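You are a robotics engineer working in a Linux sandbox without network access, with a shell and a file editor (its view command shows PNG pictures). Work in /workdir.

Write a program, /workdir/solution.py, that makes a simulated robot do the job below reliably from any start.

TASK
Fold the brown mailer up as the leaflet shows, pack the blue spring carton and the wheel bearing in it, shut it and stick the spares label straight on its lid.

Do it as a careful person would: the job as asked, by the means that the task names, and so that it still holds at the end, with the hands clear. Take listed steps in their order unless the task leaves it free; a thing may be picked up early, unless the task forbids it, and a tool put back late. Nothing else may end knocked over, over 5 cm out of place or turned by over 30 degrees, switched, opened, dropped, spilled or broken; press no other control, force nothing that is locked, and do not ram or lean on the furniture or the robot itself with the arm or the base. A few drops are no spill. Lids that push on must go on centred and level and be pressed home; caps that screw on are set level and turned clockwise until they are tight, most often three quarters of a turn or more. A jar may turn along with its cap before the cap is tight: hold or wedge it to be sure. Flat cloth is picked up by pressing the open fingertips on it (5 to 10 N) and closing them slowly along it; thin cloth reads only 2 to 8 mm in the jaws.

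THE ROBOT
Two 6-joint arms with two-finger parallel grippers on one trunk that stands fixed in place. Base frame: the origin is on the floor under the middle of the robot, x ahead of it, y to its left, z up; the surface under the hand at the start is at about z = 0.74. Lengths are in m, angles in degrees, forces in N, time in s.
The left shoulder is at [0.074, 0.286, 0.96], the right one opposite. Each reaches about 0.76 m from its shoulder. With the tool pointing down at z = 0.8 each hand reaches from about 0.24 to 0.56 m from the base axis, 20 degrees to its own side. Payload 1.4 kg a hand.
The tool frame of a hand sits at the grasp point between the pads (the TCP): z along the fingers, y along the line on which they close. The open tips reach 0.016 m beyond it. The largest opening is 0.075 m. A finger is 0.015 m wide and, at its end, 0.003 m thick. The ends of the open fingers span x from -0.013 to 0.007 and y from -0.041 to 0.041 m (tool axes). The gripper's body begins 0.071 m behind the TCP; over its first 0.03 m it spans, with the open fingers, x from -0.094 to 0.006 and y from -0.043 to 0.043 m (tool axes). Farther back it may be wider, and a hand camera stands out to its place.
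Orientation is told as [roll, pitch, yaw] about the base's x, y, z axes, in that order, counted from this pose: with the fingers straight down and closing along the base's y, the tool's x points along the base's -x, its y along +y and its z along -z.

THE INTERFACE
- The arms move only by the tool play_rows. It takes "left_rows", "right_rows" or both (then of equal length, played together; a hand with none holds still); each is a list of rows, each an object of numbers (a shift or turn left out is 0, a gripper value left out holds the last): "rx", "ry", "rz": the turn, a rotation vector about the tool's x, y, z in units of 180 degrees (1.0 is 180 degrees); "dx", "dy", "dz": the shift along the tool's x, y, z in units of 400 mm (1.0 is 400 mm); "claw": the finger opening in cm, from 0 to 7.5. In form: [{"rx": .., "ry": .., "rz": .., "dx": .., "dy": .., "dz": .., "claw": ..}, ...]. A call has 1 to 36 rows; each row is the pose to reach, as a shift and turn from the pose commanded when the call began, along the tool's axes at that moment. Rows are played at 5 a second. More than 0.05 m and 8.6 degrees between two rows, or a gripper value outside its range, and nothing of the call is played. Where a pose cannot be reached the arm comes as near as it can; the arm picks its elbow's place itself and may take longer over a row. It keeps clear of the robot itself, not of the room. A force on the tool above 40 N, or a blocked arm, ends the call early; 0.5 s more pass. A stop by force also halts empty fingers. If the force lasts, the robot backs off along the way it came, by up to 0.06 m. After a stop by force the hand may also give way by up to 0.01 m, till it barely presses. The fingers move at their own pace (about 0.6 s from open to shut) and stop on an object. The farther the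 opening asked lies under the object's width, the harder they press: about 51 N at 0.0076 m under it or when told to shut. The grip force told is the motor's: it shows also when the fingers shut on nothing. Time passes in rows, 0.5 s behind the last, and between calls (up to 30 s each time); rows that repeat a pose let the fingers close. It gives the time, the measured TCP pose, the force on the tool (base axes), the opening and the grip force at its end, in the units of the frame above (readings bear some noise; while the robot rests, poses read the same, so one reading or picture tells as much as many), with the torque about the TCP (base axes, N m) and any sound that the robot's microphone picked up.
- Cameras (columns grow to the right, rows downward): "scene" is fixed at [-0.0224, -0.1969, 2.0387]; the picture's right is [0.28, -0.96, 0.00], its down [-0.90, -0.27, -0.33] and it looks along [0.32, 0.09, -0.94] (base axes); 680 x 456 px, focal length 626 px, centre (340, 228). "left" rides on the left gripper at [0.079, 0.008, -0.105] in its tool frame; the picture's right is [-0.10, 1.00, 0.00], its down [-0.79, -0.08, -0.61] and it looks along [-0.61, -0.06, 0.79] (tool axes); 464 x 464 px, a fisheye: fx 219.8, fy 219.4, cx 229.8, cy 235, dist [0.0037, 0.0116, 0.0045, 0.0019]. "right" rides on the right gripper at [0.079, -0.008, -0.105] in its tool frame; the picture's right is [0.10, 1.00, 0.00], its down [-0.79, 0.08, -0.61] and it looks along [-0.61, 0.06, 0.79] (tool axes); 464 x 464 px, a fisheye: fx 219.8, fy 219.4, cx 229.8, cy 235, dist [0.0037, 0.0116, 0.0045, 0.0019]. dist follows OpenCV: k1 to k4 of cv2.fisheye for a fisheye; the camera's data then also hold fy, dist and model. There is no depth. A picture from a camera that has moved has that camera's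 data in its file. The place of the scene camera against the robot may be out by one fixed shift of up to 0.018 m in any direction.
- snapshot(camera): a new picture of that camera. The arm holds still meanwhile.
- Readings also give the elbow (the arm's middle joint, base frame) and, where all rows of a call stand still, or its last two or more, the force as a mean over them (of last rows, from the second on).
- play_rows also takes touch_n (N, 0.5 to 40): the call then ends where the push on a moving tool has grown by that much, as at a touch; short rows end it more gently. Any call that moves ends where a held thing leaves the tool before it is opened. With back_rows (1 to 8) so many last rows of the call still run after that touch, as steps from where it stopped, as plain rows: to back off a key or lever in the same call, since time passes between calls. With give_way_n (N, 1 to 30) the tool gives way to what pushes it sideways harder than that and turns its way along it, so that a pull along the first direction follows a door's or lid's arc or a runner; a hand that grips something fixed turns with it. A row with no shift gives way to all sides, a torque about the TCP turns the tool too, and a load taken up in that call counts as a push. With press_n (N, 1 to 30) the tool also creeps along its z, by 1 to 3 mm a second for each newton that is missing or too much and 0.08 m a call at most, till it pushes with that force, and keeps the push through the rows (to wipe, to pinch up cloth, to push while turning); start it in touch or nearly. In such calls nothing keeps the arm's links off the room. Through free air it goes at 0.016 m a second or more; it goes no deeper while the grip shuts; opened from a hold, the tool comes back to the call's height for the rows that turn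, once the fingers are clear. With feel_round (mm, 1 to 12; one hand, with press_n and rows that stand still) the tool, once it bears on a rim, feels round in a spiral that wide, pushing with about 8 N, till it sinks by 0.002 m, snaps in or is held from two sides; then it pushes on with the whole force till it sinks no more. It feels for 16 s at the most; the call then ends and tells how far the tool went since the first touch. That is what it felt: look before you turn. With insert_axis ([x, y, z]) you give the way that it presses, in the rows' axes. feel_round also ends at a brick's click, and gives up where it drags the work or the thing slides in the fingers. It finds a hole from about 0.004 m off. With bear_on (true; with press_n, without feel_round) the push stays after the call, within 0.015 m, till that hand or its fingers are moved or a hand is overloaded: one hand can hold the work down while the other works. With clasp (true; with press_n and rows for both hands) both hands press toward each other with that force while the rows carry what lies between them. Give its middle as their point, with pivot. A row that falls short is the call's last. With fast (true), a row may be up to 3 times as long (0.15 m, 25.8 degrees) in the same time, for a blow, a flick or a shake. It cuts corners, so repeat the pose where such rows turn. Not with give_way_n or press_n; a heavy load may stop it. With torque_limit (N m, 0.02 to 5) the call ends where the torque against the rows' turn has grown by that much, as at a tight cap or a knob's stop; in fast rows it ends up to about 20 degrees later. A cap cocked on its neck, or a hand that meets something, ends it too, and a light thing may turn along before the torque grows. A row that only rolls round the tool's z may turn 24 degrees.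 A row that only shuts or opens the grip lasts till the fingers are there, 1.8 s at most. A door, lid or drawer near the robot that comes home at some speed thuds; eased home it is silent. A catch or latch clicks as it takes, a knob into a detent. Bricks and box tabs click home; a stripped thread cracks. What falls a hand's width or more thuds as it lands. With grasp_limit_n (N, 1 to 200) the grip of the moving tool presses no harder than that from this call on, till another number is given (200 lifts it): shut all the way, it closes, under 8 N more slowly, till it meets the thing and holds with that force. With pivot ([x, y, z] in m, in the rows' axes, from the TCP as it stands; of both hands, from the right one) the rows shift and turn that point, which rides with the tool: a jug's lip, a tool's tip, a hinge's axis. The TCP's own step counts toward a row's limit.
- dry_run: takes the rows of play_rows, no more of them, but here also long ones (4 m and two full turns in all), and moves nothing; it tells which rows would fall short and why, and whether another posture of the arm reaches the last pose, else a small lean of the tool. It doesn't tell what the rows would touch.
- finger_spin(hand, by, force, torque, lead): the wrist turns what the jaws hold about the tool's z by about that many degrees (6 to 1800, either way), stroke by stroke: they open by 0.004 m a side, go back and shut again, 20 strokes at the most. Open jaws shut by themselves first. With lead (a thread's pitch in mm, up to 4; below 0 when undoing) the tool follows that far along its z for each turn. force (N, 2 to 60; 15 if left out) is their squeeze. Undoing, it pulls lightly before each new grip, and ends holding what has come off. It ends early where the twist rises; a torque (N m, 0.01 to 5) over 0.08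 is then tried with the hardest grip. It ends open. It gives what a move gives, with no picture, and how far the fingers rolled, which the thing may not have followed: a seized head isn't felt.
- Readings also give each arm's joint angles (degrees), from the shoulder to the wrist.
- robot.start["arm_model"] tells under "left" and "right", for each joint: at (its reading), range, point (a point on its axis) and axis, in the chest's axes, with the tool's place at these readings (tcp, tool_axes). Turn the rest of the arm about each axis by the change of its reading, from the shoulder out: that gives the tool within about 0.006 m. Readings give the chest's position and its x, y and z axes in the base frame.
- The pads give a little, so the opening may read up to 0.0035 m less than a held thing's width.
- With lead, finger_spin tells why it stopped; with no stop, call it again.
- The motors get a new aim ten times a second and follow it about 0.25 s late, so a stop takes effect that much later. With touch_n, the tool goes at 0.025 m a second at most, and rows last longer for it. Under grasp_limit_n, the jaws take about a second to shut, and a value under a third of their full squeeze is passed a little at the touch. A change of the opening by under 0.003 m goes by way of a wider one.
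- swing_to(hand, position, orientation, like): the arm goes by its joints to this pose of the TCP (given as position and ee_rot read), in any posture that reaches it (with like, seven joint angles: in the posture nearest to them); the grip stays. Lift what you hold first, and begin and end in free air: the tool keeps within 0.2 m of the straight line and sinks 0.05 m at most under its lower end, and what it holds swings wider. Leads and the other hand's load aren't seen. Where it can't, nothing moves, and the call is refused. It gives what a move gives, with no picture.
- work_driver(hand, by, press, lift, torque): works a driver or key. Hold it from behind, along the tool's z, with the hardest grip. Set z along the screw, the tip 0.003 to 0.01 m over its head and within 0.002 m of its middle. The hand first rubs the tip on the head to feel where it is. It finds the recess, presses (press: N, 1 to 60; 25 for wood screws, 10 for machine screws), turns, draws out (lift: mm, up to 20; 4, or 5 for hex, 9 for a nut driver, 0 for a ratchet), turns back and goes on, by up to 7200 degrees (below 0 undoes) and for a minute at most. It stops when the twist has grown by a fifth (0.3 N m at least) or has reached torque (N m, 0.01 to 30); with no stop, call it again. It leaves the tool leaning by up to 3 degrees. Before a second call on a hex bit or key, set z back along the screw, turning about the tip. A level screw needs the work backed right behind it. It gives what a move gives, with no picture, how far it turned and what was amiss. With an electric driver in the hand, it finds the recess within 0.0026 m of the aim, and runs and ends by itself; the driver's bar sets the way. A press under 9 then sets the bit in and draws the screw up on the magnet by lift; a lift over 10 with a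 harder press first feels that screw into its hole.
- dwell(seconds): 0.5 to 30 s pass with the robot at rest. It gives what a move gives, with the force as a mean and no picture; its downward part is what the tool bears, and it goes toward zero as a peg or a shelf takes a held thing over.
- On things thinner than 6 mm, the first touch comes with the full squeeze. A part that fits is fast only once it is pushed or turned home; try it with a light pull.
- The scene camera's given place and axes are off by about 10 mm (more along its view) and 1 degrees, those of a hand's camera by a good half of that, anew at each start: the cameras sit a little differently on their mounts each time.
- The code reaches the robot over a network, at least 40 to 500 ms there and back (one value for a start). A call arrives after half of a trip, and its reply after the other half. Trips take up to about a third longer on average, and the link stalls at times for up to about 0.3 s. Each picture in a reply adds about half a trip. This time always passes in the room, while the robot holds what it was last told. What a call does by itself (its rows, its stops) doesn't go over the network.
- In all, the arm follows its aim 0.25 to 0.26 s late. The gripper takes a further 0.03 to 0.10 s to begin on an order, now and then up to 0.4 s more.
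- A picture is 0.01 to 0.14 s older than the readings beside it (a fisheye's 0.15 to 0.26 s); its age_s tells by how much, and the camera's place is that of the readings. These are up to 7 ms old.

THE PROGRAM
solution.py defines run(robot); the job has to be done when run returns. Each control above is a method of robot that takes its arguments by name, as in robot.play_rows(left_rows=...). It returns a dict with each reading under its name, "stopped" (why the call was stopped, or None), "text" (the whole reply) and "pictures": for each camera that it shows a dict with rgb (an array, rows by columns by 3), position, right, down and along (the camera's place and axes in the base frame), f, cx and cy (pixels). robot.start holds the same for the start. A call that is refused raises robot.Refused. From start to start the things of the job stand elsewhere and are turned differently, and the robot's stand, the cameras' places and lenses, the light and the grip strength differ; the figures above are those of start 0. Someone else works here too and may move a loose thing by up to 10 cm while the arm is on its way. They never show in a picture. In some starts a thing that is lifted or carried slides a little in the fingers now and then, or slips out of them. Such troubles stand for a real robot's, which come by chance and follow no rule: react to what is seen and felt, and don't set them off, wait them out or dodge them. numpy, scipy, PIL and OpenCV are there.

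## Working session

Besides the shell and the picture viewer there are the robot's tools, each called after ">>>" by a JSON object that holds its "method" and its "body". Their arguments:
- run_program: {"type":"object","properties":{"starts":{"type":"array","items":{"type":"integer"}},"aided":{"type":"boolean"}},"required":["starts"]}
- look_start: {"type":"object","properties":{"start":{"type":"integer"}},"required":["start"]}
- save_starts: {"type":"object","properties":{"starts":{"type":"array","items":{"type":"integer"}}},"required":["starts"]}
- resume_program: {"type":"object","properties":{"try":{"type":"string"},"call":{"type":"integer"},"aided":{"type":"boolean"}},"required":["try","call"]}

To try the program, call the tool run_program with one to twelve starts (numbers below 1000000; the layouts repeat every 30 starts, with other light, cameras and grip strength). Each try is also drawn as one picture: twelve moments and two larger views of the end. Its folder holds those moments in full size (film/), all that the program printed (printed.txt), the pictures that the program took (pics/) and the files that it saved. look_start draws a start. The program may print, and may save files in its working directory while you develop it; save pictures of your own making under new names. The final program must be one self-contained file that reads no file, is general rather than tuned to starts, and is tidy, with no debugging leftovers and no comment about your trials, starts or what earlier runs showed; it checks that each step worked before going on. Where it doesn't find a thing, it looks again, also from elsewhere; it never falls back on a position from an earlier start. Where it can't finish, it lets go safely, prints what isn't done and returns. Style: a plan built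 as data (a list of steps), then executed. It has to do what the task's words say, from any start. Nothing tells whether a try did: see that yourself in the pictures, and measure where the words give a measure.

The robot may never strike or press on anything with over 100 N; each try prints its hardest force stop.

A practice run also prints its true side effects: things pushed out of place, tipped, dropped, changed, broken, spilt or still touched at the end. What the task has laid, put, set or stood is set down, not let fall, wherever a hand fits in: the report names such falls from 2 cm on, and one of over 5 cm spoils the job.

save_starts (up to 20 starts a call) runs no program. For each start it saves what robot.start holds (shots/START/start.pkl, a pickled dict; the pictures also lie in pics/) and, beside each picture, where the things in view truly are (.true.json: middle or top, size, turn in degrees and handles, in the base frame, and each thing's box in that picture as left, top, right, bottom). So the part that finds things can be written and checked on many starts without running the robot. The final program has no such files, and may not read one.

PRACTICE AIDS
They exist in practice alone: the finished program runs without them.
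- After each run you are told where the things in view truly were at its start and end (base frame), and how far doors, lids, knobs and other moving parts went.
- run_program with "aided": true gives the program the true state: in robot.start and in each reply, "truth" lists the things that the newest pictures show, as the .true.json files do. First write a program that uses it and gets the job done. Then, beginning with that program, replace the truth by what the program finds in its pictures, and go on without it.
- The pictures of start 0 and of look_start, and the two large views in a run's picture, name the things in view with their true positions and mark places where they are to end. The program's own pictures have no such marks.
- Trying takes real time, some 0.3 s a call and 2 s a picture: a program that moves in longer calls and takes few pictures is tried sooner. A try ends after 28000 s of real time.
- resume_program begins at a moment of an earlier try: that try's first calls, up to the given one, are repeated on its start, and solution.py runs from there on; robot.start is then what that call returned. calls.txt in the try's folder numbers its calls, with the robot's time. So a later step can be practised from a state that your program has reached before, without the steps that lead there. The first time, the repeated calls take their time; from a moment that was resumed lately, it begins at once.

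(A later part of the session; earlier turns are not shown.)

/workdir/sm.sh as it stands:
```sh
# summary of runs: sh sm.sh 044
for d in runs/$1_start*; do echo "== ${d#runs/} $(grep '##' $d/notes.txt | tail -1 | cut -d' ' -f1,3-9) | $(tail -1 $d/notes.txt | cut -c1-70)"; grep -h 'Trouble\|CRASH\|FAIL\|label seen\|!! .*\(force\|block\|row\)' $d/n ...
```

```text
truly, at the start (base frame, m): brown mailer middle [0.394, -0.019, 0.741], turned -112.0 degrees; blue spring carton middle [0.547, 0.258, 0.749], turned 174.0 degrees; brown mailer inside top [0.398, -0.021, 0.743], turned -112.0 degrees; wheel bearing middle [0.384, 0.38, 0.748], turned 13.0 degrees; spares label middle [0.322, -0.323, 0.815], turned -96.0 degrees; brown mailer right front ear middle [0.272, -0.094, 0.741], turned to -0.0 degrees (shut 90.0, open 0.0); brown mailer left front ear middle [0.358, 0.119, 0.741], turned to -0.0 degrees (shut 90.0, open 0.0); brown mailer front wall middle [0.314, 0.013, 0.741], turned to 0.0 degrees (shut 90.0, open 0.0); brown mailer right outer wall middle [0.348, -0.133, 0.741], turned to -0.0 degrees (shut 90.0, open 0.0); brown mailer right wall top middle [0.336, -0.164, 0.741], turned to 0.0 degrees (shut 90.0, open 0.0); brown mailer right inner wall middle [0.324, -0.194, 0.741], turned to 0.0 degrees (shut 90.0, open 0.0); brown mailer left outer wall middle [0.44, 0.095, 0.741], turned to -0.0 degrees (shut 90.0, open 0.0); brown mailer left wall top middle [0.452, 0.125, 0.741], turned to 0.0 degrees (shut 90.0, open 0.0); brown mailer left inner wall middle [0.464, 0.155, 0.741], turned to 0.0 degrees (shut 90.0, open 0.0); brown mailer right back ear middle [0.43, -0.157, 0.741], turned to 0.0 degrees (shut 90.0, open 0.0); brown mailer back wall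 middle [0.474, -0.051, 0.741], turned to -0.0 degrees (shut 90.0, open 0.0)
truly, at the end (base frame, m): spares label middle [0.423, 0.021, 0.8], turned -80.0 degrees; label feeder middle [0.36, -0.327, 0.777], turned -95.0 degrees; brown mailer left wall top middle [0.413, 0.124, 0.801], turned to 81.3 degrees (shut 90.0, open 0.0); brown mailer left outer wall middle [0.412, 0.127, 0.771], turned to 89.6 degrees (shut 90.0, open 0.0); brown mailer left inner wall middle [0.413, 0.12, 0.773], turned to 97.9 degrees (shut 90.0, open 0.0); brown mailer left back ear middle [0.444, 0.128, 0.769], turned to 89.5 degrees (shut 90.0, open 0.0); brown mailer left lid wing middle [0.415, 0.112, 0.777], turned to 99.7 degrees (shut 90.0, open 0.0)
truly, parts that move: brown mailer right front ear turns from 90 (shut) to 0 (open) degrees: -0 at the start, -18.7 to 165 on the way, 89.5 at the end; brown mailer left front ear turns from 90 (shut) to 0 (open) degrees: -0 at the start, -18.7 to 163.6 on the way, 89.5 at the end; brown mailer front wall turns from 90 (shut) to 0 (open) degrees: 0 at the start, 0 to 144.6 on the way, 85.8 at the end; brown mailer right outer wall turns from 90 (shut) to 0 (open) degrees: -0 at the start, -0 to 90.6 on the way, 89.6 at the end; brown mailer right wall top turns from 90 (shut) to 0 (open) degrees: 0 at the start, -0.1 to 98.4 on the way, 82.7 at the end; brown mailer right inner wall turns from 90 (shut) to 0 (open) degrees: 0 at the start, 0 to 109.4 on the way, 96.5 at the end; brown mailer left outer wall turns from 90 (shut) to 0 (open) degrees: -0 at the start, -0 to 90.7 on the way, 89.6 at the end; brown mailer left wall top turns from 90 (shut) to 0 (open) degrees: 0 at the start, 0 to 97.8 on the way, 81.3 at the end

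start 384: the program ran to its end; ended at 1088 s after 525 calls; force stops 0; side effects: none; picture: runs/075_start384/film.png
truly, at the start (base frame, m): brown mailer middle [0.497, -0.021, 0.741], turned 144.0 degrees; blue spring carton middle [0.611, 0.383, 0.749], turned 150.0 degrees; brown mailer inside top [0.495, -0.024, 0.743], turned 144.0 degrees; wheel bearing middle [0.513, 0.194, 0.748], turned 139.0 degrees; spares label middle [0.478, -0.434, 0.815], turned -51.0 degrees; brown mailer right lid wing middle [0.313, -0.098, 0.741], turned to 0.0 degrees (shut 90.0, open 0.0); brown mailer right back ear middle [0.355, -0.021, 0.741], turned to 0.0 degrees (shut 90.0, open 0.0); brown mailer lid middle [0.397, -0.158, 0.741], turned to -0.0 degrees (shut 90.0, open 0.0); brown mailer back wall middle [0.447, -0.09, 0.741], turned to -0.0 degrees (shut 90.0, open 0.0); brown mailer tuck flap middle [0.349, -0.223, 0.741], turned to -0.0 degrees (shut 90.0, open 0.0); brown mailer right outer wall middle [0.398, 0.052, 0.741], turned to -0.0 degrees (shut 90.0, open 0.0); brown mailer right wall top middle [0.372, 0.071, 0.741], turned to 0.0 degrees (shut 90.0, open 0.0); brown mailer right inner wall middle [0.346, 0.09, 0.741], turned to 0.0 degrees (shut 90.0, open 0.0); brown mailer left lid wing middle [0.48, -0.22, 0.741], turned to 0.0 degrees (shut 90.0, open 0.0); brown mailer left back ear middle [0.54, -0.157, 0.741], turned to 0.0 degrees (shut 90.0, open 0.0); brown mailer right front ear middle [0.455, 0.115, 0.741], turned to -0.0 degrees (shut 90.0, open 0.0)
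truly, at the end (base frame, m): brown mailer middle [0.43, 0.034, 0.741], turned -78.0 degrees; spares label middle [0.431, 0.009, 0.8], turned -78.0 degrees; label feeder middle [0.507, -0.411, 0.777], turned -51.0 degrees; brown mailer left wall top middle [0.411, 0.122, 0.801], turned to 81.8 degrees (shut 90.0, open 0.0); brown mailer left outer wall middle [0.41, 0.125, 0.771], turned to 89.6 degrees (shut 90.0, open 0.0); brown mailer left back ear middle [0.441, 0.128, 0.769], turned to 89.5 degrees (shut 90.0, open 0.0); brown mailer left inner wall middle [0.412, 0.118, 0.772], turned to 97.5 degrees (shut 90.0, open 0.0); brown mailer left lid wing middle [0.414, 0.111, 0.777], turned to 98.7 degrees (shut 90.0, open 0.0)
truly, parts that move: brown mailer right lid wing turns from 90 (shut) to 0 (open) degrees: 0 at the start, 0 to 168.6 on the way, 99 at the end; brown mailer right back ear turns from 90 (shut) to 0 (open) degrees: 0 at the start, -1.2 to 172 on the way, 89.5 at the end; brown mailer lid turns from 90 (shut) to 0 (open) degrees: -0 at the start, -1.9 to 91.1 on the way, 91.1 at the end; brown mailer back wall turns from 90 (shut) to 0 (open) degrees: -0 at the start, -0.4 to 137.9 on the way, 91.3 at the end; brown mailer tuck flap turns from 90 (shut) to 0 (open) degrees: -0 at the start, -0 to 116.2 on the way, 88.4 at the end; brown mailer right outer wall turns from 90 (shut) to 0 (open) degrees: -0 at the start, -0 to 90.5 on the way, 89.6 at the end; brown mailer right wall top turns from 90 (shut) to 0 (open) degrees: 0 at the start, -0.1 to 98.9 on the way, 81 at the end; brown mailer right inner wall turns from 90 (shut) to 0 (open) degrees: 0 at the start, 0 to 111 on the way, 98.2 at the end

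start 369: the program ran to its end; ended at 1290 s after 518 calls; force stops 0; side effects: none; picture: runs/075_start369/film.png
truly, at the start (base frame, m): brown mailer middle [0.329, -0.11, 0.741], turned -37.0 degrees; blue spring carton middle [0.454, 0.275, 0.749], turned -46.0 degrees; brown mailer inside top [0.332, -0.107, 0.743], turned -37.0 degrees; wheel bearing middle [0.304, 0.254, 0.748], turned -67.0 degrees; spares label middle [0.293, -0.425, 0.815], turned -98.0 degrees; brown mailer right front ear middle [0.37, -0.247, 0.741], turned to -0.0 degrees (shut 90.0, open 0.0); brown mailer right outer wall middle [0.427, -0.184, 0.741], turned to -0.0 degrees (shut 90.0, open 0.0); brown mailer front wall middle [0.277, -0.178, 0.741], turned to 0.0 degrees (shut 90.0, open 0.0); brown mailer right wall top middle [0.453, -0.204, 0.741], turned to 0.0 degrees (shut 90.0, open 0.0); brown mailer right inner wall middle [0.479, -0.223, 0.741], turned to 0.0 degrees (shut 90.0, open 0.0); brown mailer right back ear middle [0.472, -0.112, 0.741], turned to 0.0 degrees (shut 90.0, open 0.0); brown mailer back wall middle [0.381, -0.041, 0.741], turned to -0.0 degrees (shut 90.0, open 0.0); brown mailer left lid wing middle [0.35, 0.089, 0.741], turned to 0.0 degrees (shut 90.0, open 0.0); brown mailer left back ear middle [0.289, 0.027, 0.741], turned to 0.0 degrees (shut 90.0, open 0.0); brown mailer left front ear middle [0.186, -0.108, 0.741], turned to -0.0 degrees (shut 90.0, open 0.0); brown mailer left outer wall middle [0.231, -0.036, 0.741], turned to -0.0 degrees (shut 90.0, open 0.0)
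truly, at the end (base frame, m): brown mailer middle [0.427, 0.032, 0.741], turned -77.0 degrees; spares label middle [0.428, 0.019, 0.8], turned -77.0 degrees; label feeder middle [0.339, -0.385, 0.777], turned -119.0 degrees; brown mailer left wall top middle [0.407, 0.12, 0.801], turned to 82.3 degrees (shut 90.0, open 0.0); brown mailer left outer wall middle [0.406, 0.124, 0.771], turned to 89.6 degrees (shut 90.0, open 0.0); brown mailer left inner wall middle [0.408, 0.117, 0.772], turned to 96.9 degrees (shut 90.0, open 0.0); brown mailer left lid wing middle [0.41, 0.109, 0.777], turned to 98.2 degrees (shut 90.0, open 0.0)
truly, parts that move: brown mailer right front ear turns from 90 (shut) to 0 (open) degrees: -0 at the start, -15.4 to 163.6 on the way, 89.5 at the end; brown mailer right outer wall turns from 90 (shut) to 0 (open) degrees: -0 at the start, -0 to 90.6 on the way, 89.6 at the end; brown mailer front wall turns from 90 (shut) to 0 (open) degrees: 0 at the start, -0.1 to 143.6 on the way, 85.4 at the end; brown mailer right wall top turns from 90 (shut) to 0 (open) degrees: 0 at the start, 0 to 98.7 on the way, 82.4 at the end; brown mailer right inner wall turns from 90 (shut) to 0 (open) degrees: 0 at the start, 0 to 110.6 on the way, 96.8 at the end; brown mailer right back ear turns from 90 (shut) to 0 (open) degrees: 0 at the start, -1.1 to 172 on the way, 89.5 at the end; brown mailer back wall turns from 90 (shut) to 0 (open) degrees: -0 at the start, -0.2 to 137.9 on the way, 91.3 at the end; brown mailer left lid wing turns from 90 (shut) to 0 (open) degrees: 0 at the start, 0 to 164.1 on the way, 98.2 at the end

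start 386: the program ran to its end; ended at 1194 s after 497 calls; force stops 0; side effects: none; picture: runs/075_start386/film.png
truly, at the start (base frame, m): brown mailer middle [0.393, -0.052, 0.741], turned -25.0 degrees; blue spring carton middle [0.474, 0.346, 0.749], turned -160.0 degrees; brown mailer inside top [0.394, -0.048, 0.743], turned -25.0 degrees; wheel bearing middle [0.378, 0.263, 0.748], turned -154.0 degrees; spares label middle [0.402, -0.387, 0.815], turned -125.0 degrees; brown mailer front wall middle [0.356, -0.129, 0.741], turned to 0.0 degrees (shut 90.0, open 0.0); brown mailer left front ear middle [0.253, -0.079, 0.741], turned to -0.0 degrees (shut 90.0, open 0.0); brown mailer left outer wall middle [0.281, 0.001, 0.741], turned to -0.0 degrees (shut 90.0, open 0.0); brown mailer left wall top middle [0.252, 0.015, 0.741], turned to -0.0 degrees (shut 90.0, open 0.0); brown mailer right front ear middle [0.46, -0.177, 0.741], turned to -0.0 degrees (shut 90.0, open 0.0); brown mailer left back ear middle [0.325, 0.074, 0.741], turned to 0.0 degrees (shut 90.0, open 0.0); brown mailer left lid wing middle [0.372, 0.148, 0.741], turned to 0.0 degrees (shut 90.0, open 0.0); brown mailer left inner wall middle [0.223, 0.029, 0.741], turned to -0.0 degrees (shut 90.0, open 0.0); brown mailer back wall middle [0.429, 0.026, 0.741], turned to -0.0 degrees (shut 90.0, open 0.0); brown mailer right outer wall middle [0.504, -0.104, 0.741], turned to -0.0 degrees (shut 90.0, open 0.0); brown mailer right wall top middle [0.533, -0.118, 0.741], turned to 0.0 degrees (shut 90.0, open 0.0)
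truly, at the end (base frame, m): brown mailer middle [0.44, 0.035, 0.741], turned -83.0 degrees; spares label middle [0.44, 0.019, 0.8], turned -82.0 degrees; label feeder middle [0.433, -0.409, 0.777], turned -125.0 degrees; brown mailer left wall top middle [0.429, 0.124, 0.801], turned to 81.4 degrees (shut 90.0, open 0.0); brown mailer left outer wall middle [0.428, 0.128, 0.771], turned to 89.6 degrees (shut 90.0, open 0.0); brown mailer left inner wall middle [0.429, 0.121, 0.773], turned to 97.8 degrees (shut 90.0, open 0.0); brown mailer left lid wing middle [0.43, 0.113, 0.777], turned to 97.5 degrees (shut 90.0, open 0.0)
truly, parts that move: brown mailer front wall turns from 90 (shut) to 0 (open) degrees: 0 at the start, 0 to 144.1 on the way, 85.8 at the end; brown mailer left front ear turns from 90 (shut) to 0 (open) degrees: -0 at the start, -17.4 to 167.7 on the way, 89.5 at the end; brown mailer left outer wall turns from 90 (shut) to 0 (open) degrees: -0 at the start, -0 to 90.6 on the way, 89.6 at the end; brown mailer left wall top turns from 90 (shut) to 0 (open) degrees: -0 at the start, -0.1 to 97.5 on the way, 81.4 at the end; brown mailer right front ear turns from 90 (shut) to 0 (open) degrees: -0 at the start, -17.4 to 161.4 on the way, 89.5 at the end; brown mailer left back ear turns from 90 (shut) to 0 (open) degrees: 0 at the start, -4.2 to 168.4 on the way, 89.5 at the end; brown mailer left lid wing turns from 90 (shut) to 0 (open) degrees: 0 at the start, 0 to 162.8 on the way, 97.5 at the end; brown mailer left inner wall turns from 90 (shut) to 0 (open) degrees: -0 at the start, -0.1 to 111.1 on the way, 97.8 at the end

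start 387: the program ran to its end; ended at 1202 s after 509 calls; force stops 0; side effects: none; picture: runs/075_start387/film.png
truly, at the start (base frame, m): brown mailer middle [0.433, 0.11, 0.741], turned -106.0 degrees; blue spring carton middle [0.574, 0.499, 0.749], turned -7.0 degrees; brown mailer inside top [0.437, 0.109, 0.743], turned -106.0 degrees; wheel bearing middle [0.592, 0.339, 0.748], turned -116.0 degrees; spares label middle [0.642, -0.201, 0.815], turned -68.0 degrees; brown mailer left front ear middle [0.382, 0.244, 0.741], turned to -0.0 degrees (shut 90.0, open 0.0); brown mailer right front ear middle [0.321, 0.023, 0.741], turned to -0.0 degrees (shut 90.0, open 0.0); brown mailer front wall middle [0.35, 0.133, 0.741], turned to 0.0 degrees (shut 90.0, open 0.0); brown mailer right wall top middle [0.391, -0.04, 0.741], turned to 0.0 degrees (shut 90.0, open 0.0); brown mailer right outer wall middle [0.4, -0.008, 0.741], turned to -0.0 degrees (shut 90.0, open 0.0); brown mailer right inner wall middle [0.382, -0.071, 0.741], turned to 0.0 degrees (shut 90.0, open 0.0); brown mailer left outer wall middle [0.466, 0.229, 0.741], turned to -0.0 degrees (shut 90.0, open 0.0); brown mailer left wall top middle [0.475, 0.261, 0.741], turned to 0.0 degrees (shut 90.0, open 0.0); brown mailer left inner wall middle [0.483, 0.292, 0.741], turned to 0.0 degrees (shut 90.0, open 0.0); brown mailer right back ear middle [0.484, -0.023, 0.741], turned to 0.0 degrees (shut 90.0, open 0.0); brown mailer left back ear middle [0.545, 0.198, 0.741], turned to 0.0 degrees (shut 90.0, open 0.0)
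truly, at the end (base frame, m): brown mailer middle [0.438, 0.032, 0.741], turned -78.0 degrees; spares label middle [0.444, 0.022, 0.8], turned -78.0 degrees; brown mailer left wall top middle [0.419, 0.12, 0.801], turned to 81.6 degrees (shut 90.0, open 0.0); brown mailer left outer wall middle [0.419, 0.123, 0.771], turned to 89.6 degrees (shut 90.0, open 0.0); brown mailer left inner wall middle [0.42, 0.116, 0.772], turned to 97.6 degrees (shut 90.0, open 0.0); brown mailer left lid wing middle [0.422, 0.109, 0.777], turned to 97.1 degrees (shut 90.0, open 0.0)
truly, parts that move: brown mailer left front ear turns from 90 (shut) to 0 (open) degrees: -0 at the start, -20.4 to 171.1 on the way, 89.5 at the end; brown mailer right front ear turns from 90 (shut) to 0 (open) degrees: -0 at the start, -20.4 to 160 on the way, 89.5 at the end; brown mailer front wall turns from 90 (shut) to 0 (open) degrees: 0 at the start, 0 to 145.3 on the way, 86.4 at the end; brown mailer right wall top turns from 90 (shut) to 0 (open) degrees: 0 at the start, -0.1 to 98.7 on the way, 81.8 at the end; brown mailer right outer wall turns from 90 (shut) to 0 (open) degrees: -0 at the start, -0 to 90.6 on the way, 89.6 at the end; brown mailer right inner wall turns from 90 (shut) to 0 (open) degrees: 0 at the start, 0 to 110.4 on the way, 97.4 at the end; brown mailer left outer wall turns from 90 (shut) to 0 (open) degrees: -0 at the start, -0.9 to 90.6 on the way, 89.6 at the end; brown mailer left wall top turns from 90 (shut) to 0 (open) degrees: 0 at the start, -0.1 to 98.8 on the way, 81.6 at the end

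start 388: the program ran to its end; ended at 1038 s after 515 calls; force stops 0; side effects: none; picture: runs/075_start388/film.png
truly, at the start (base frame, m): brown mailer middle [0.475, 0.161, 0.742], turned -90.0 degrees; blue spring carton middle [0.665, 0.534, 0.749], turned 58.0 degrees; brown mailer inside top [0.479, 0.161, 0.743], turned -90.0 degrees; wheel bearing middle [0.574, 0.369, 0.748], turned -132.0 degrees; spares label middle [0.621, -0.205, 0.815], turned -113.0 degrees; brown mailer right front ear middle [0.39, 0.046, 0.742], turned to 0.0 degrees (shut 90.0, open 0.0); brown mailer left front ear middle [0.39, 0.276, 0.742], turned to -0.0 degrees (shut 90.0, open 0.0); brown mailer right inner wall middle [0.474, -0.027, 0.742], turned to 0.0 degrees (shut 90.0, open 0.0); brown mailer right wall top middle [0.474, 0.005, 0.742], turned to 0.0 degrees (shut 90.0, open 0.0); brown mailer front wall middle [0.389, 0.161, 0.742], turned to 0.0 degrees (shut 90.0, open 0.0); brown mailer right outer wall middle [0.474, 0.038, 0.742], turned to 0.0 degrees (shut 90.0, open 0.0); brown mailer left outer wall middle [0.475, 0.284, 0.742], turned to -0.0 degrees (shut 90.0, open 0.0); brown mailer left wall top middle [0.475, 0.317, 0.742], turned to 0.0 degrees (shut 90.0, open 0.0); brown mailer left inner wall middle [0.475, 0.349, 0.742], turned to 0.0 degrees (shut 90.0, open 0.0); brown mailer left back ear middle [0.559, 0.276, 0.742], turned to 0.0 degrees (shut 90.0, open 0.0); brown mailer right back ear middle [0.559, 0.046, 0.742], turned to -0.0 degrees (shut 90.0, open 0.0)
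truly, at the end (base frame, m): brown mailer middle [0.438, 0.035, 0.741], turned -86.0 degrees; spares label middle [0.442, 0.017, 0.8], turned -86.0 degrees; brown mailer left wall top middle [0.432, 0.125, 0.801], turned to 82.5 degrees (shut 90.0, open 0.0); brown mailer left outer wall middle [0.432, 0.128, 0.771], turned to 89.6 degrees (shut 90.0, open 0.0); brown mailer left inner wall middle [0.432, 0.121, 0.772], turned to 96.7 degrees (shut 90.0, open 0.0); brown mailer left back ear middle [0.463, 0.127, 0.769], turned to 89.5 degrees (shut 90.0, open 0.0); brown mailer left lid wing middle [0.433, 0.112, 0.777], turned to 103.2 degrees (shut 90.0, open 0.0)
truly, parts that move: brown mailer right front ear turns from 90 (shut) to 0 (open) degrees: 0 at the start, -19.7 to 165.8 on the way, 89.5 at the end; brown mailer left front ear turns from 90 (shut) to 0 (open) degrees: -0 at the start, -19.7 to 168.9 on the way, 89.5 at the end; brown mailer right inner wall turns from 90 (shut) to 0 (open) degrees: 0 at the start, 0 to 110.9 on the way, 98.8 at the end; brown mailer right wall top turns from 90 (shut) to 0 (open) degrees: 0 at the start, 0 to 98.5 on the way, 80.4 at the end; brown mailer front wall turns from 90 (shut) to 0 (open) degrees: 0 at the start, 0 to 145 on the way, 86.6 at the end; brown mailer right outer wall turns from 90 (shut) to 0 (open) degrees: 0 at the start, 0 to 90.5 on the way, 89.6 at the end; brown mailer left outer wall turns from 90 (shut) to 0 (open) degrees: -0 at the start, -0.3 to 90.6 on the way, 89.6 at the end; brown mailer left wall top turns from 90 (shut) to 0 (open) degrees: 0 at the start, -0.2 to 98.6 on the way, 82.5 at the end

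start 389: the program ran to its end; ended at 1081 s after 518 calls; force stops 0; side effects: none; picture: runs/075_start389/film.png
truly, at the start (base frame, m): brown mailer middle [0.319, 0.033, 0.741], turned -117.0 degrees; blue spring carton middle [0.515, 0.166, 0.749], turned 53.0 degrees; brown mailer inside top [0.323, 0.031, 0.743], turned -117.0 degrees; wheel bearing middle [0.366, 0.274, 0.748], turned 159.0 degrees; spares label middle [0.437, -0.383, 0.815], turned -115.0 degrees; brown mailer right back ear middle [0.342, -0.108, 0.741], turned to 0.0 degrees (shut 90.0, open 0.0); brown mailer right outer wall middle [0.263, -0.077, 0.741], turned to -0.0 degrees (shut 90.0, open 0.0); brown mailer right wall top middle [0.248, -0.106, 0.741], turned to 0.0 degrees (shut 90.0, open 0.0); brown mailer right inner wall middle [0.233, -0.134, 0.741], turned to 0.0 degrees (shut 90.0, open 0.0); brown mailer right lid wing middle [0.424, -0.138, 0.741], turned to 0.0 degrees (shut 90.0, open 0.0); brown mailer back wall middle [0.396, -0.007, 0.741], turned to -0.0 degrees (shut 90.0, open 0.0); brown mailer right front ear middle [0.191, -0.03, 0.741], turned to -0.0 degrees (shut 90.0, open 0.0); brown mailer lid middle [0.47, -0.045, 0.741], turned to -0.0 degrees (shut 90.0, open 0.0); brown mailer left front ear middle [0.296, 0.174, 0.741], turned to -0.0 degrees (shut 90.0, open 0.0); brown mailer front wall middle [0.243, 0.072, 0.741], turned to 0.0 degrees (shut 90.0, open 0.0); brown mailer left outer wall middle [0.375, 0.142, 0.741], turned to -0.0 degrees (shut 90.0, open 0.0)
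truly, at the end (base frame, m): brown mailer middle [0.445, 0.036, 0.741], turned -74.0 degrees; spares label middle [0.448, 0.019, 0.8], turned -74.0 degrees; label feeder middle [0.471, -0.399, 0.777], turned -115.0 degrees; brown mailer left wall top middle [0.421, 0.122, 0.801], turned to 81.3 degrees (shut 90.0, open 0.0); brown mailer left outer wall middle [0.42, 0.126, 0.771], turned to 89.6 degrees (shut 90.0, open 0.0); brown mailer left back ear middle [0.45, 0.131, 0.769], turned to 89.5 degrees (shut 90.0, open 0.0); brown mailer left inner wall middle [0.422, 0.119, 0.773], turned to 97.9 degrees (shut 90.0, open 0.0); brown mailer left lid wing middle [0.424, 0.112, 0.777], turned to 98.0 degrees (shut 90.0, open 0.0)
truly, parts that move: brown mailer right back ear turns from 90 (shut) to 0 (open) degrees: 0 at the start, -1.2 to 171.9 on the way, 89.5 at the end; brown mailer right outer wall turns from 90 (shut) to 0 (open) degrees: -0 at the start, -0 to 90.8 on the way, 89.6 at the end; brown mailer right wall top turns from 90 (shut) to 0 (open) degrees: 0 at the start, -0.1 to 97.7 on the way, 80.7 at the end; brown mailer right inner wall turns from 90 (shut) to 0 (open) degrees: 0 at the start, 0 to 110.8 on the way, 98.5 at the end; brown mailer right lid wing turns from 90 (shut) to 0 (open) degrees: 0 at the start, 0 to 168 on the way, 100.7 at the end; brown mailer back wall turns from 90 (shut) to 0 (open) degrees: -0 at the start, -0.1 to 137.8 on the way, 91.3 at the end; brown mailer right front ear turns from 90 (shut) to 0 (open) degrees: -0 at the start, -17 to 166.9 on the way, 89.5 at the end; brown mailer lid turns from 90 (shut) to 0 (open) degrees: -0 at the start, -1.3 to 91.1 on the way, 91.1 at the end

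start 364: the program ran to its end; ended at 1126 s after 511 calls; force stops 0; side effects: none; picture: runs/075_start364/film.png
truly, at the start (base frame, m): brown mailer middle [0.447, -0.015, 0.741], turned 70.0 degrees; blue spring carton middle [0.565, 0.283, 0.749], turned -110.0 degrees; brown mailer inside top [0.443, -0.014, 0.743], turned 70.0 degrees; wheel bearing middle [0.454, 0.325, 0.748], turned -176.0 degrees; spares label middle [0.384, -0.357, 0.815], turned -53.0 degrees; brown mailer right lid wing middle [0.322, 0.141, 0.741], turned to 0.0 degrees (shut 90.0, open 0.0); brown mailer right back ear middle [0.407, 0.121, 0.741], turned to 0.0 degrees (shut 90.0, open 0.0); brown mailer right wall top middle [0.5, 0.131, 0.741], turned to 0.0 degrees (shut 90.0, open 0.0); brown mailer right inner wall middle [0.511, 0.161, 0.741], turned to 0.0 degrees (shut 90.0, open 0.0); brown mailer lid middle [0.287, 0.043, 0.741], turned to -0.0 degrees (shut 90.0, open 0.0); brown mailer right outer wall middle [0.489, 0.1, 0.741], turned to -0.0 degrees (shut 90.0, open 0.0); brown mailer back wall middle [0.366, 0.014, 0.741], turned to -0.0 degrees (shut 90.0, open 0.0); brown mailer tuck flap middle [0.211, 0.07, 0.741], turned to -0.0 degrees (shut 90.0, open 0.0); label feeder middle [0.414, -0.334, 0.777], turned -53.0 degrees; brown mailer right front ear middle [0.566, 0.064, 0.741], turned to -0.0 degrees (shut 90.0, open 0.0); brown mailer left lid wing middle [0.251, -0.054, 0.741], turned to 0.0 degrees (shut 90.0, open 0.0)
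truly, at the end (base frame, m): brown mailer middle [0.441, 0.052, 0.741], turned -75.0 degrees; spares label middle [0.446, 0.031, 0.8], turned -75.0 degrees; label feeder middle [0.414, -0.334, 0.777], turned -53.0 degrees; brown mailer left wall top middle [0.418, 0.14, 0.801], turned to 82.2 degrees (shut 90.0, open 0.0); brown mailer left outer wall middle [0.417, 0.143, 0.771], turned to 89.6 degrees (shut 90.0, open 0.0); brown mailer left inner wall middle [0.419, 0.136, 0.772], turned to 97.1 degrees (shut 90.0, open 0.0); brown mailer left lid wing middle [0.421, 0.128, 0.777], turned to 99.3 degrees (shut 90.0, open 0.0)
truly, parts that move: brown mailer right lid wing turns from 90 (shut) to 0 (open) degrees: 0 at the start, 0 to 168.7 on the way, 101.1 at the end; brown mailer right back ear turns from 90 (shut) to 0 (open) degrees: 0 at the start, -1.3 to 172 on the way, 89.5 at the end; brown mailer right wall top turns from 90 (shut) to 0 (open) degrees: 0 at the start, -0.1 to 98.6 on the way, 81.8 at the end; brown mailer right inner wall turns from 90 (shut) to 0 (open) degrees: 0 at the start, 0 to 110.7 on the way, 97.4 at the end; brown mailer lid turns from 90 (shut) to 0 (open) degrees: -0 at the start, -2.7 to 91.1 on the way, 91.1 at the end; brown mailer right outer wall turns from 90 (shut) to 0 (open) degrees: -0 at the start, -0.1 to 90.6 on the way, 89.6 at the end; brown mailer back wall turns from 90 (shut) to 0 (open) degrees: -0 at the start, -0.1 to 138.1 on the way, 91.3 at the end; brown mailer tuck flap turns from 90 (shut) to 0 (open) degrees: -0 at the start, -0 to 115.9 on the way, 88.4 at the end

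start 378: the program ran to its end; ended at 1107 s after 484 calls; force stops 1, the hardest at 40 N; side effects: none; picture: runs/075_start378/film.png
truly, at the start (base frame, m): brown mailer middle [0.495, 0.038, 0.741], turned 42.0 degrees; blue spring carton middle [0.55, 0.482, 0.749], turned 146.0 degrees; brown mailer inside top [0.493, 0.041, 0.743], turned 42.0 degrees; wheel bearing middle [0.516, 0.337, 0.748], turned 46.0 degrees; spares label middle [0.425, -0.215, 0.815], turned -93.0 degrees; brown mailer left inner wall middle [0.355, -0.088, 0.741], turned to 0.0 degrees (shut 90.0, open 0.0); brown mailer left wall top middle [0.379, -0.066, 0.741], turned to 0.0 degrees (shut 90.0, open 0.0); brown mailer left outer wall middle [0.404, -0.044, 0.741], turned to -0.0 degrees (shut 90.0, open 0.0); brown mailer left back ear middle [0.353, 0.024, 0.741], turned to 0.0 degrees (shut 90.0, open 0.0); brown mailer left front ear middle [0.466, -0.102, 0.741], turned to -0.0 degrees (shut 90.0, open 0.0); label feeder middle [0.463, -0.217, 0.777], turned -93.0 degrees; brown mailer left lid wing middle [0.304, 0.097, 0.741], turned to 0.0 degrees (shut 90.0, open 0.0); brown mailer back wall middle [0.438, 0.102, 0.741], turned to -0.0 degrees (shut 90.0, open 0.0); brown mailer front wall middle [0.552, -0.026, 0.741], turned to 0.0 degrees (shut 90.0, open 0.0); brown mailer lid middle [0.382, 0.165, 0.741], turned to -0.0 degrees (shut 90.0, open 0.0); brown mailer tuck flap middle [0.328, 0.225, 0.741], turned to -0.0 degrees (shut 90.0, open 0.0)
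truly, at the end (base frame, m): brown mailer middle [0.412, 0.023, 0.741], turned -84.0 degrees; spares label middle [0.41, 0.004, 0.8], turned -85.0 degrees; label feeder middle [0.463, -0.217, 0.777], turned -93.0 degrees; brown mailer left wall top middle [0.403, 0.113, 0.801], turned to 82.0 degrees (shut 90.0, open 0.0); brown mailer left outer wall middle [0.402, 0.116, 0.771], turned to 89.6 degrees (shut 90.0, open 0.0); brown mailer left inner wall middle [0.403, 0.109, 0.772], turned to 97.3 degrees (shut 90.0, open 0.0); brown mailer left lid wing middle [0.404, 0.101, 0.777], turned to 99.4 degrees (shut 90.0, open 0.0)
truly, parts that move: brown mailer left inner wall turns from 90 (shut) to 0 (open) degrees: 0 at the start, -0.1 to 109.9 on the way, 97.3 at the end; brown mailer left wall top turns from 90 (shut) to 0 (open) degrees: 0 at the start, -0.1 to 98.5 on the way, 82 at the end; brown mailer left outer wall turns from 90 (shut) to 0 (open) degrees: -0 at the start, -0.9 to 90.6 on the way, 89.6 at the end; brown mailer left back ear turns from 90 (shut) to 0 (open) degrees: 0 at the start, -5.1 to 172 on the way, 89.5 at the end; brown mailer left front ear turns from 90 (shut) to 0 (open) degrees: -0 at the start, -18.2 to 171.4 on the way, 89.5 at the end; brown mailer left lid wing turns from 90 (shut) to 0 (open) degrees: 0 at the start, 0 to 165.9 on the way, 99.4 at the end; brown mailer back wall turns from 90 (shut) to 0 (open) degrees: -0 at the start, -0.1 to 138.1 on the way, 91.3 at the end; brown mailer front wall turns from 90 (shut) to 0 (open) degrees: 0 at the start, 0 to 144.4 on the way, 86.5 at the end
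```

```bash
cd /workdir; sh sm.sh 075; cp -r src old/src_075; grep -n '##\|chose\|LOST\|!!' runs/075_start367/notes.txt | cut -c1-170 | tail -50
```

```text
== 075_start364 510 t1125 The mailer is packed, shut and | 511 label true [5. -1. -2.] 0.1
33 T: get the carton out of the way: the carton isn't in the hand
477 label seen [7. -0.] 1.3 agree 0.80 score 0.68 true [4. 3. 11.] 0.3
510 label seen [4. -1.] 0.3 agree 0.98 score 0.83 true [5. -1. -2.] 0.1
== 075_start367 270 t564 Not done: stand the back wall | 271 label true [243. -448. 13.] -53.8
188 T: stand the back wall up: the mailer isn't to be seen
209 T: stand the back wall up: the mailer isn't to be seen
230 T: stand the back wall up: the mailer isn't to be seen
270 T: stand the back wall up: the mailer isn't to be seen
  x2 stand the back wall up
  x3 Trouble while trying to stand the back wall up: the mailer isn't to be seen
== 075_start369 517 t1289 The mailer is packed, shut and | 518 label true [-4. -2. -2.] 0.2
484 label seen [-2. -2.] 1.3 agree 0.82 score 0.67 true [-4. 2. 11.] 0.2
517 label seen [-4. -2.] 0.3 agree 0.97 score 0.78 true [-4. -2. -2.] 0.2
== 075_start372 481 t1223 The mailer is packed, shut and | 482 label true [-1. 3. -2.] 0.2
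311 T: pack the bearing: the bearing has moved
448 label seen [0. 3.] 0.0 agree 0.66 score 0.59 true [-1. 6. 11.] 0.1
481 label seen [-1. 2.] -0.3 agree 0.99 score 0.88 true [-1. 3. -2.] 0.2
== 075_start377 494 t1180 The mailer is packed, shut and | 495 label None
461 label seen [-4. -5.] 0.8 agree 0.84 score 0.67 None
494 label seen [-4. -5.] 1.6 agree 0.98 score 0.86 None
== 075_start378 483 t1106 The mailer is packed, shut and | 484 label true [2. -4. -2.] -1.0
28 T: get the carton out of the way: the carton has moved
281 !! stopped in the force on the tool passed its limit at 40 N (the readings
450 label seen [4. -4.] -0.7 agree 0.78 score 0.66 true [2. -0. 11.] -0.9
483 label seen [2. -4.] -1.1 agree 0.99 score 0.88 true [2. -4. -2.] -1.0
== 075_start384 524 t1088 The mailer is packed, shut and | 525 label true [8. -4. -2.] -0.1
114 T: draw the blank to where there is room: the tuck flap is out of reach
491 label seen [8. -4.] -0.2 agree 0.78 score 0.66 true [8. 0. 12.] -0.1
524 label seen [8. -5.] 0.3 agree 0.91 score 0.68 true [8. -4. -2.] -0.1
== 075_start385 506 t1104 The mailer is packed, shut and | 507 label true [6. -1. -2.] -1.0
332 T: pack the bearing: the bearing isn't in the hand
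473 label seen [8. -1.] -1.1 agree 0.76 score 0.66 true [6. 3. 12.] -1.0
506 label seen [6. -1.] -0.8 agree 0.98 score 0.86 true [6. -1. -2.] -1.0
== 075_start386 496 t1193 The mailer is packed, shut and | 497 label true [-1. -2. -2.] 0.8
307 T: pack the carton: the carton has moved
463 label seen [-1. -2.] 0.3 agree 0.67 score 0.56 true [-2. 2. 12.] -0.1
496 label seen [-1. -3.] 0.8 agree 0.95 score 0.80 true [-1. -2. -2.] 0.8
== 075_start387 508 t1201 The mailer is packed, shut and | 509 label true [-6. 4. -2.] 0.1
324 T: pack the bearing: the bearing isn't in the hand
475 label seen [-6. 2.] -0.0 agree 0.73 score 0.60 true [-5. 6. 8.] -0.1
508 label seen [-6. 2.] -0.3 agree 0.98 score 0.86 true [-6. 4. -2.] 0.1
  x2 take the label
== 075_start388 514 t1038 The mailer is packed, shut and | 515 label true [1. 3. -2.] 0.1
320 T: pack the carton: the carton has moved
481 label seen [1. 3.] -1.3 agree 0.80 score 0.64 true [1. 7. 8.] 0.3
514 label seen [1. 3.] 0.5 agree 0.98 score 0.83 true [1. 3. -2.] 0.1
== 075_start389 517 t1080 The mailer is packed, shut and | 518 label true [-0. -2. -2.] 0.1
40 T: get the bearing out of the way: the bearing has moved
484 label seen [-1. -2.] -1.0 agree 0.74 score 0.62 true [-0. 2. 12.] 0.1
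517 label seen [-1. -3.] 0.6 agree 0.98 score 0.83 true [-0. -2. -2.] 0.1
46:53 chose pick_up_way None 10 none
47:53 ## t83 push the blank within reach
48:53 chose pick_up_way None 10 none
49:53 chose next_push 35 full stretch
56:60 chose pick_up_way None 10 none
57:60 chose next_push 26 trunk
64:67 chose pick_up_way (left tuck flap 1 -15 0 0.0) 16 softness
65:67 chose drag_way 25 full stretch
66:67 chose pick_up_way (left tuck flap 1 -15 0 0.0) 16 softness
67:67 chose drag_way 25 full stretch
68:67 ## t130 pick the tuck flap up
69:67 chose pick_up_way (left tuck flap 1 -15 0 0.0) 16 softness
77:75 chose pick_up_way (left tuck flap 1 -15 0 0.0) 16 softness
85:83 chose pick_up_way (left tuck flap 1 -5 0 0.0) 18 full stretch
94:92 ## t178 draw the blank to where there is room
95:92 chose drag_way 25 full stretch
102:99 chose back_way ((left tuck flap 1 -38 -15 0.0) (10 -36 40)) 14 front wall
103:99 chose front_way (left front wall -1 -25 0 0.0) 25 back wall
104:99 chose pick_up_way (left front wall -1 -15 -35 0.0) 10 trunk
105:99 ## t196 pick the front wall up
106:99 chose pick_up_way (left front wall -1 -15 -35 0.0) 10 trunk
114:107 chose pick_up_way (left front wall -1 -15 -35 0.0) 9 trunk
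122:115 chose pick_up_way (left front wall -1 -15 -35 0.0) 8 trunk
130:123 chose pick_up_way (left front wall -1 -15 -35 0.0) 7 trunk
139:132 ## t257 stand the front wall up
140:132 chose front_way (left front wall -1 -25 0 0.0) 25 back wall
148:142 look s 0 0.00 0 LOST dbox -10 -1 -0.4
149:142 ## t310 stand the back wall up
150:142 chose back_way ((left tuck flap 1 -38 -15 0.0) (0 -32 40)) 8 full stretch
167:164 look s 35 0.40 3 LOST dbox -10 11 0.3 lfe-6
168:164 ## t400 stand the back wall up
169:164 chose back_way ((left tuck flap 1 -38 -15 0.0) (0 -32 40)) 11 full stretch
170:166 look l 8 0.08 0 LOST [0 0 0] dbox -10 11 0.4 bw-80
171:167 look s 99 0.54 10 LOST dbox -10 11 0.4 bw-80
172:188 ## t439 Trouble while trying to stand the back wall up: the mailer isn't to be seen
173:189 look s 0 0.00 0 LOST dbox -10 11 0.3 bw-80
174:209 ## t470 Trouble while trying to stand the back wall up: the mailer isn't to be seen
175:210 look s 0 0.00 0 LOST dbox -10 11 0.3 bw-80
176:230 ## t500 Trouble while trying to stand the back wall up: the mailer isn't to be seen
177:231 look s 36 0.15 2 LOST dbox 194 -313 -27.0 bw-80
178:245 look s 31 0.38 1 LOST dbox -10 2 -0.4 l+5 tf-7
183:245 chose back_way ((left tuck flap 1 -38 -15 0.0) (10 -36 40)) 14 full stretch
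184:245 chose back_way ((left tuck flap 1 -38 -15 0.0) (10 -36 40)) 14 full stretch
185:245 ## t521 stand the back wall up
186:245 chose back_way ((left tuck flap 1 -38 -15 0.0) (10 -36 40)) 14 full stretch
187:248 look l 7 0.07 0 LOST [0 0 0] dbox -10 2 -0.2 bw-80 l+5 tf-7
188:249 look s 95 0.55 6 LOST dbox -10 2 -0.2 bw-80 l+5 tf-7
189:270 ## t564 Trouble while trying to stand the back wall up: the mailer isn't to be seen
190:270 ## t564 Not done: stand the back wall up; get the carton out of the way; get the bearing out of the way; bring the right side within reach; fold the right front e
191:271 look s 1 0.02 0 LOST dbox -10 1 -0.3 bw-80 l+5 tf-7
```

```bash
cd /workdir; sed -n 139,167p runs/075_start367/notes.txt | cut -c1-170; python ov.py 680 2 075_start367 142 164 167 189; grep -n "def raise_front" -A75 src/job.py
```

```text
132 ## t257 stand the front wall up
132 chose front_way (left front wall -1 -25 0 0.0) 25 back wall
134 look l 136 0.98 2 [0 -1 0] dbox -10 2 0.4
135 grasp L[-2 -78 19]g30/0F[1 0 -1]
136 grasp L[-2 -77 20]g2/58F[0 -1 0] fw=37
137 bend L[3 -27 24]g2/58F[-3 -1 9] fw=142 bw=3 lfe=-9 rfe=-9 box 416 149 -21 tilt3
138 dwell fw=144 bw=1 lfe=-18 rfe=-18
139 bend L[-3 -56 32]g3/58F[-3 1 0] fw=88 lfe=-7 rfe=-7 box 409 150 -21
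140 release L[-3 -57 73]g36/0F[3 0 -1] fw=86
142 look s 0 0.00 0 LOST dbox -10 -1 -0.4
142 ## t310 stand the back wall up
142 chose back_way ((left tuck flap 1 -38 -15 0.0) (0 -32 40)) 8 full stretch
144 look l 113 0.96 2 [1 0 0] dbox -9 0 -0.1
145 grasp L[-19 250 18]g30/0F[3 6 -2] fw=96 lfe=-8 rfe=-9
146 grasp L[-18 248 18]g2/58F[0 0 0] tf=37
147 bend L[-18 248 18]g2/58F[-2 -3 1]
149 look r 200 0.97 13 [4 -5 -5] dbox -13 3 0.0 fw+12 lfe-4
150 raise_b R[41 -6 18]g0/40F[0 -2 0] fw=86 lfe=-10 rfe=-7
151 look r 138 0.99 6 [1 -1 1] dbox -13 4 0.1 tf-4
152 raise_b R[41 -11 1]g0/39F[0 1 8] lfe=-13
154 raise_b L[-15 38 194]g2/57F[0 1 5] bw=89 l=7 tf=4
155 raise_b R[40 -40 72]g0/39F[2 3 0] lfe=-7
157 raise_b L[-14 -107 112]g2/58F[-1 1 2] bw=136 l=12 tf=2 lbe=-2 box 410 148 -21
158 dwell lbe=-4
159 leave_b L[-14 58 196]g2/58F[0 0 0] bw=83 l=2 tf=21 lbe=-1 rfe=-9 box 406 143 -21
160 leave_b L[-15 41 179]g2/58F[-1 0 6] bw=80 l=4 tf=69 rfe=-6 box 405 141 -21
161 leave_b L[-14 53 192]g2/58F[4 -1 1] l=3 tf=43 rfe=-9 box 407 143 -21
162 leave_b L[-42 34 216]g36/0F[0 0 0] l=1 tf=32
164 look s 35 0.40 3 LOST dbox -10 11 0.3 lfe-6
70:    def raise_front(self):
71-        """Bend the front wall far over and wait, so that it springs back to upright."""
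72-        stance = need(self.front_way(self.world.box()), "no hand can get at the front wall")
73-        self.park(other(stance.side))
74-        site, angle = self.grasp(stance)
75-        self.bend(site, angle, WALL_BEND)
76-        self.dwell(30)
77-        self.bend(site, WALL_BEND, UPRIGHT, 1)
78-        self.release(site, UPRIGHT)
79-        self.expect({"front wall": UPRIGHT, "left front ear": -8, "right front ear": -8}, 4)
80-        self.world.loosen_box(0.004, 1.5)
81-        self.park(stance.side)
82-        self.inspect("scene", "front wall")
83-
84-    def back_way(self, box, least=0.002):
85-        return self.choose(BACK_WAYS, lambda way, least: self.back_margin(box, *way, least), 0.015, least), self.chosen
86-
87-    def back_margin(self, box, stance, slant, least):
88-        """The room for swinging the back wall up, with the mailer at this place."""
89-        state = {"front wall": UPRIGHT}
90-        swing = [Site(box, stance).on(LOWEST, 74)] + [handle(box, stance, a, lag=arc_lag(a)) for a in steps(0, WALL_BEND, 37)]
91-        finger = assuming([floor_finger(box, *slant, 3, 9), floor_finger(box, *slant, 75)],
92-                          {**state, "back wall": HAND_OVER - 5, "lid": 7, "tuck flap": 5})
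93-        return self.worst(least, lambda: self.margin("left", assuming(swing, state), None, least), lambda: self.margin(
94-            "right", finger, self.balls_at("left", handle(box, stance, HAND_OVER, lag=arc_lag(HAND_OVER))), least))
95-
96-    def raise_back(self):
97-        """Swing the lid over by its tuck flap, while the other hand keeps the floor down at first."""
98-        def arc(wall, along=0.0, across=0.0):
99-            cos, sin = cos_sin(wall)
100-            return handle(self.held_box, stance, wall, (along * cos - across * sin, along * sin + across * cos), arc_lag(wall))
101-
102-        def finger(height, press=0.0):
103-            return floor_finger(self.world.box(), *slant, height, press)
104-
105-        stance, slant = need(self.back_way(self.world.box())[0], "there is no room to raise the back wall")
106-        self.park("right")
107-        if self.stands("back wall", 12):
108-            self.seize(stance, LOWEST)
109-        else:
110-            self.bend(*self.grasp(stance), LOWEST, 1)
111-        first = max(self.world.fold("back wall"), 0)
112-        self.go("right", finger(75))
113-        self.look("right")
114-        self.move("right", [finger(16)], 0.015)
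115-        self.look("right")
116-        self.move("right", [finger(3), finger(3, 9)], 0.005, 2.5)
117-        self.move("left", [arc(a, 1.5, 1.5) for a in steps(first, HAND_OVER - 8, 6)] + [arc(HAND_OVER, -7, 1.8)], 0.015, rest=2)
118-        self.check_hold()
119-        self.expect({"back wall": HAND_OVER - 5, "lid": 7, "tuck flap": 5}, 4)
120-        self.move("right", [finger(3), finger(16), finger(75)], 0.02, rest=0)
121-        self.park("right")
122-        self.move("left", [arc(a, np.interp(a, (100, WALL_BEND), (-6, -1.5)), 1.4) for a in steps(HAND_OVER + 4, WALL_BEND, 6)], 0.015)
123-        self.check_hold()
124-        self.dwell(30)
125-        self.leave_back_wall()
126-
127-    def leave_back_wall(self):
128-        """Let the back wall come upright, bend the tuck flap to where it is handy, and let go."""
129-        box, stance = self.held_box, self.holder
130-        self.move("left", [handle(box, stance, a, (0, -1.5), np.interp(a, (86, WALL_BEND), (20, 0))) for a in steps(WALL_BEND, 86, 6)], 0.02)
131-        self.move("left", [handle(box, stance, 86, (0, -7), lag) for lag in (20, 35, 50, 68)], 0.012, rest=4)
132-        self.move("left", [handle(box, stance, 85, (0, -7), 42), handle(box, stance, 85, lag=42)], 0.015)
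133-        self.move("left", [self.shifted("left", 0, 0, 36), self.shifted("left", 0, 45)], 0.012)
134-        self.holder = None
135-        self.expect({"back wall": 81, "lid": 2, "tuck flap": 33, "left back ear": -1, "right back ear": -1}, 5)
136-        self.world.loosen_box(0.005, 2)
137-        self.park("left")
138-        self.inspect("scene", "back wall")
139-
140-    def side_margin(self, side, box, least):
141-        """The room for the work on one side, with the mailer at this place."""
142-        stance, ears = HOLDS[side], {f"{side} front ear": 88, f"{side} back ear": 88}
143-        state = {"back wall": UPRIGHT, "lid": 0, "tuck flap": 45}
144-        mate = self.balls_at(stance.side, holding(box, stance))
145-        return self.worst(
```

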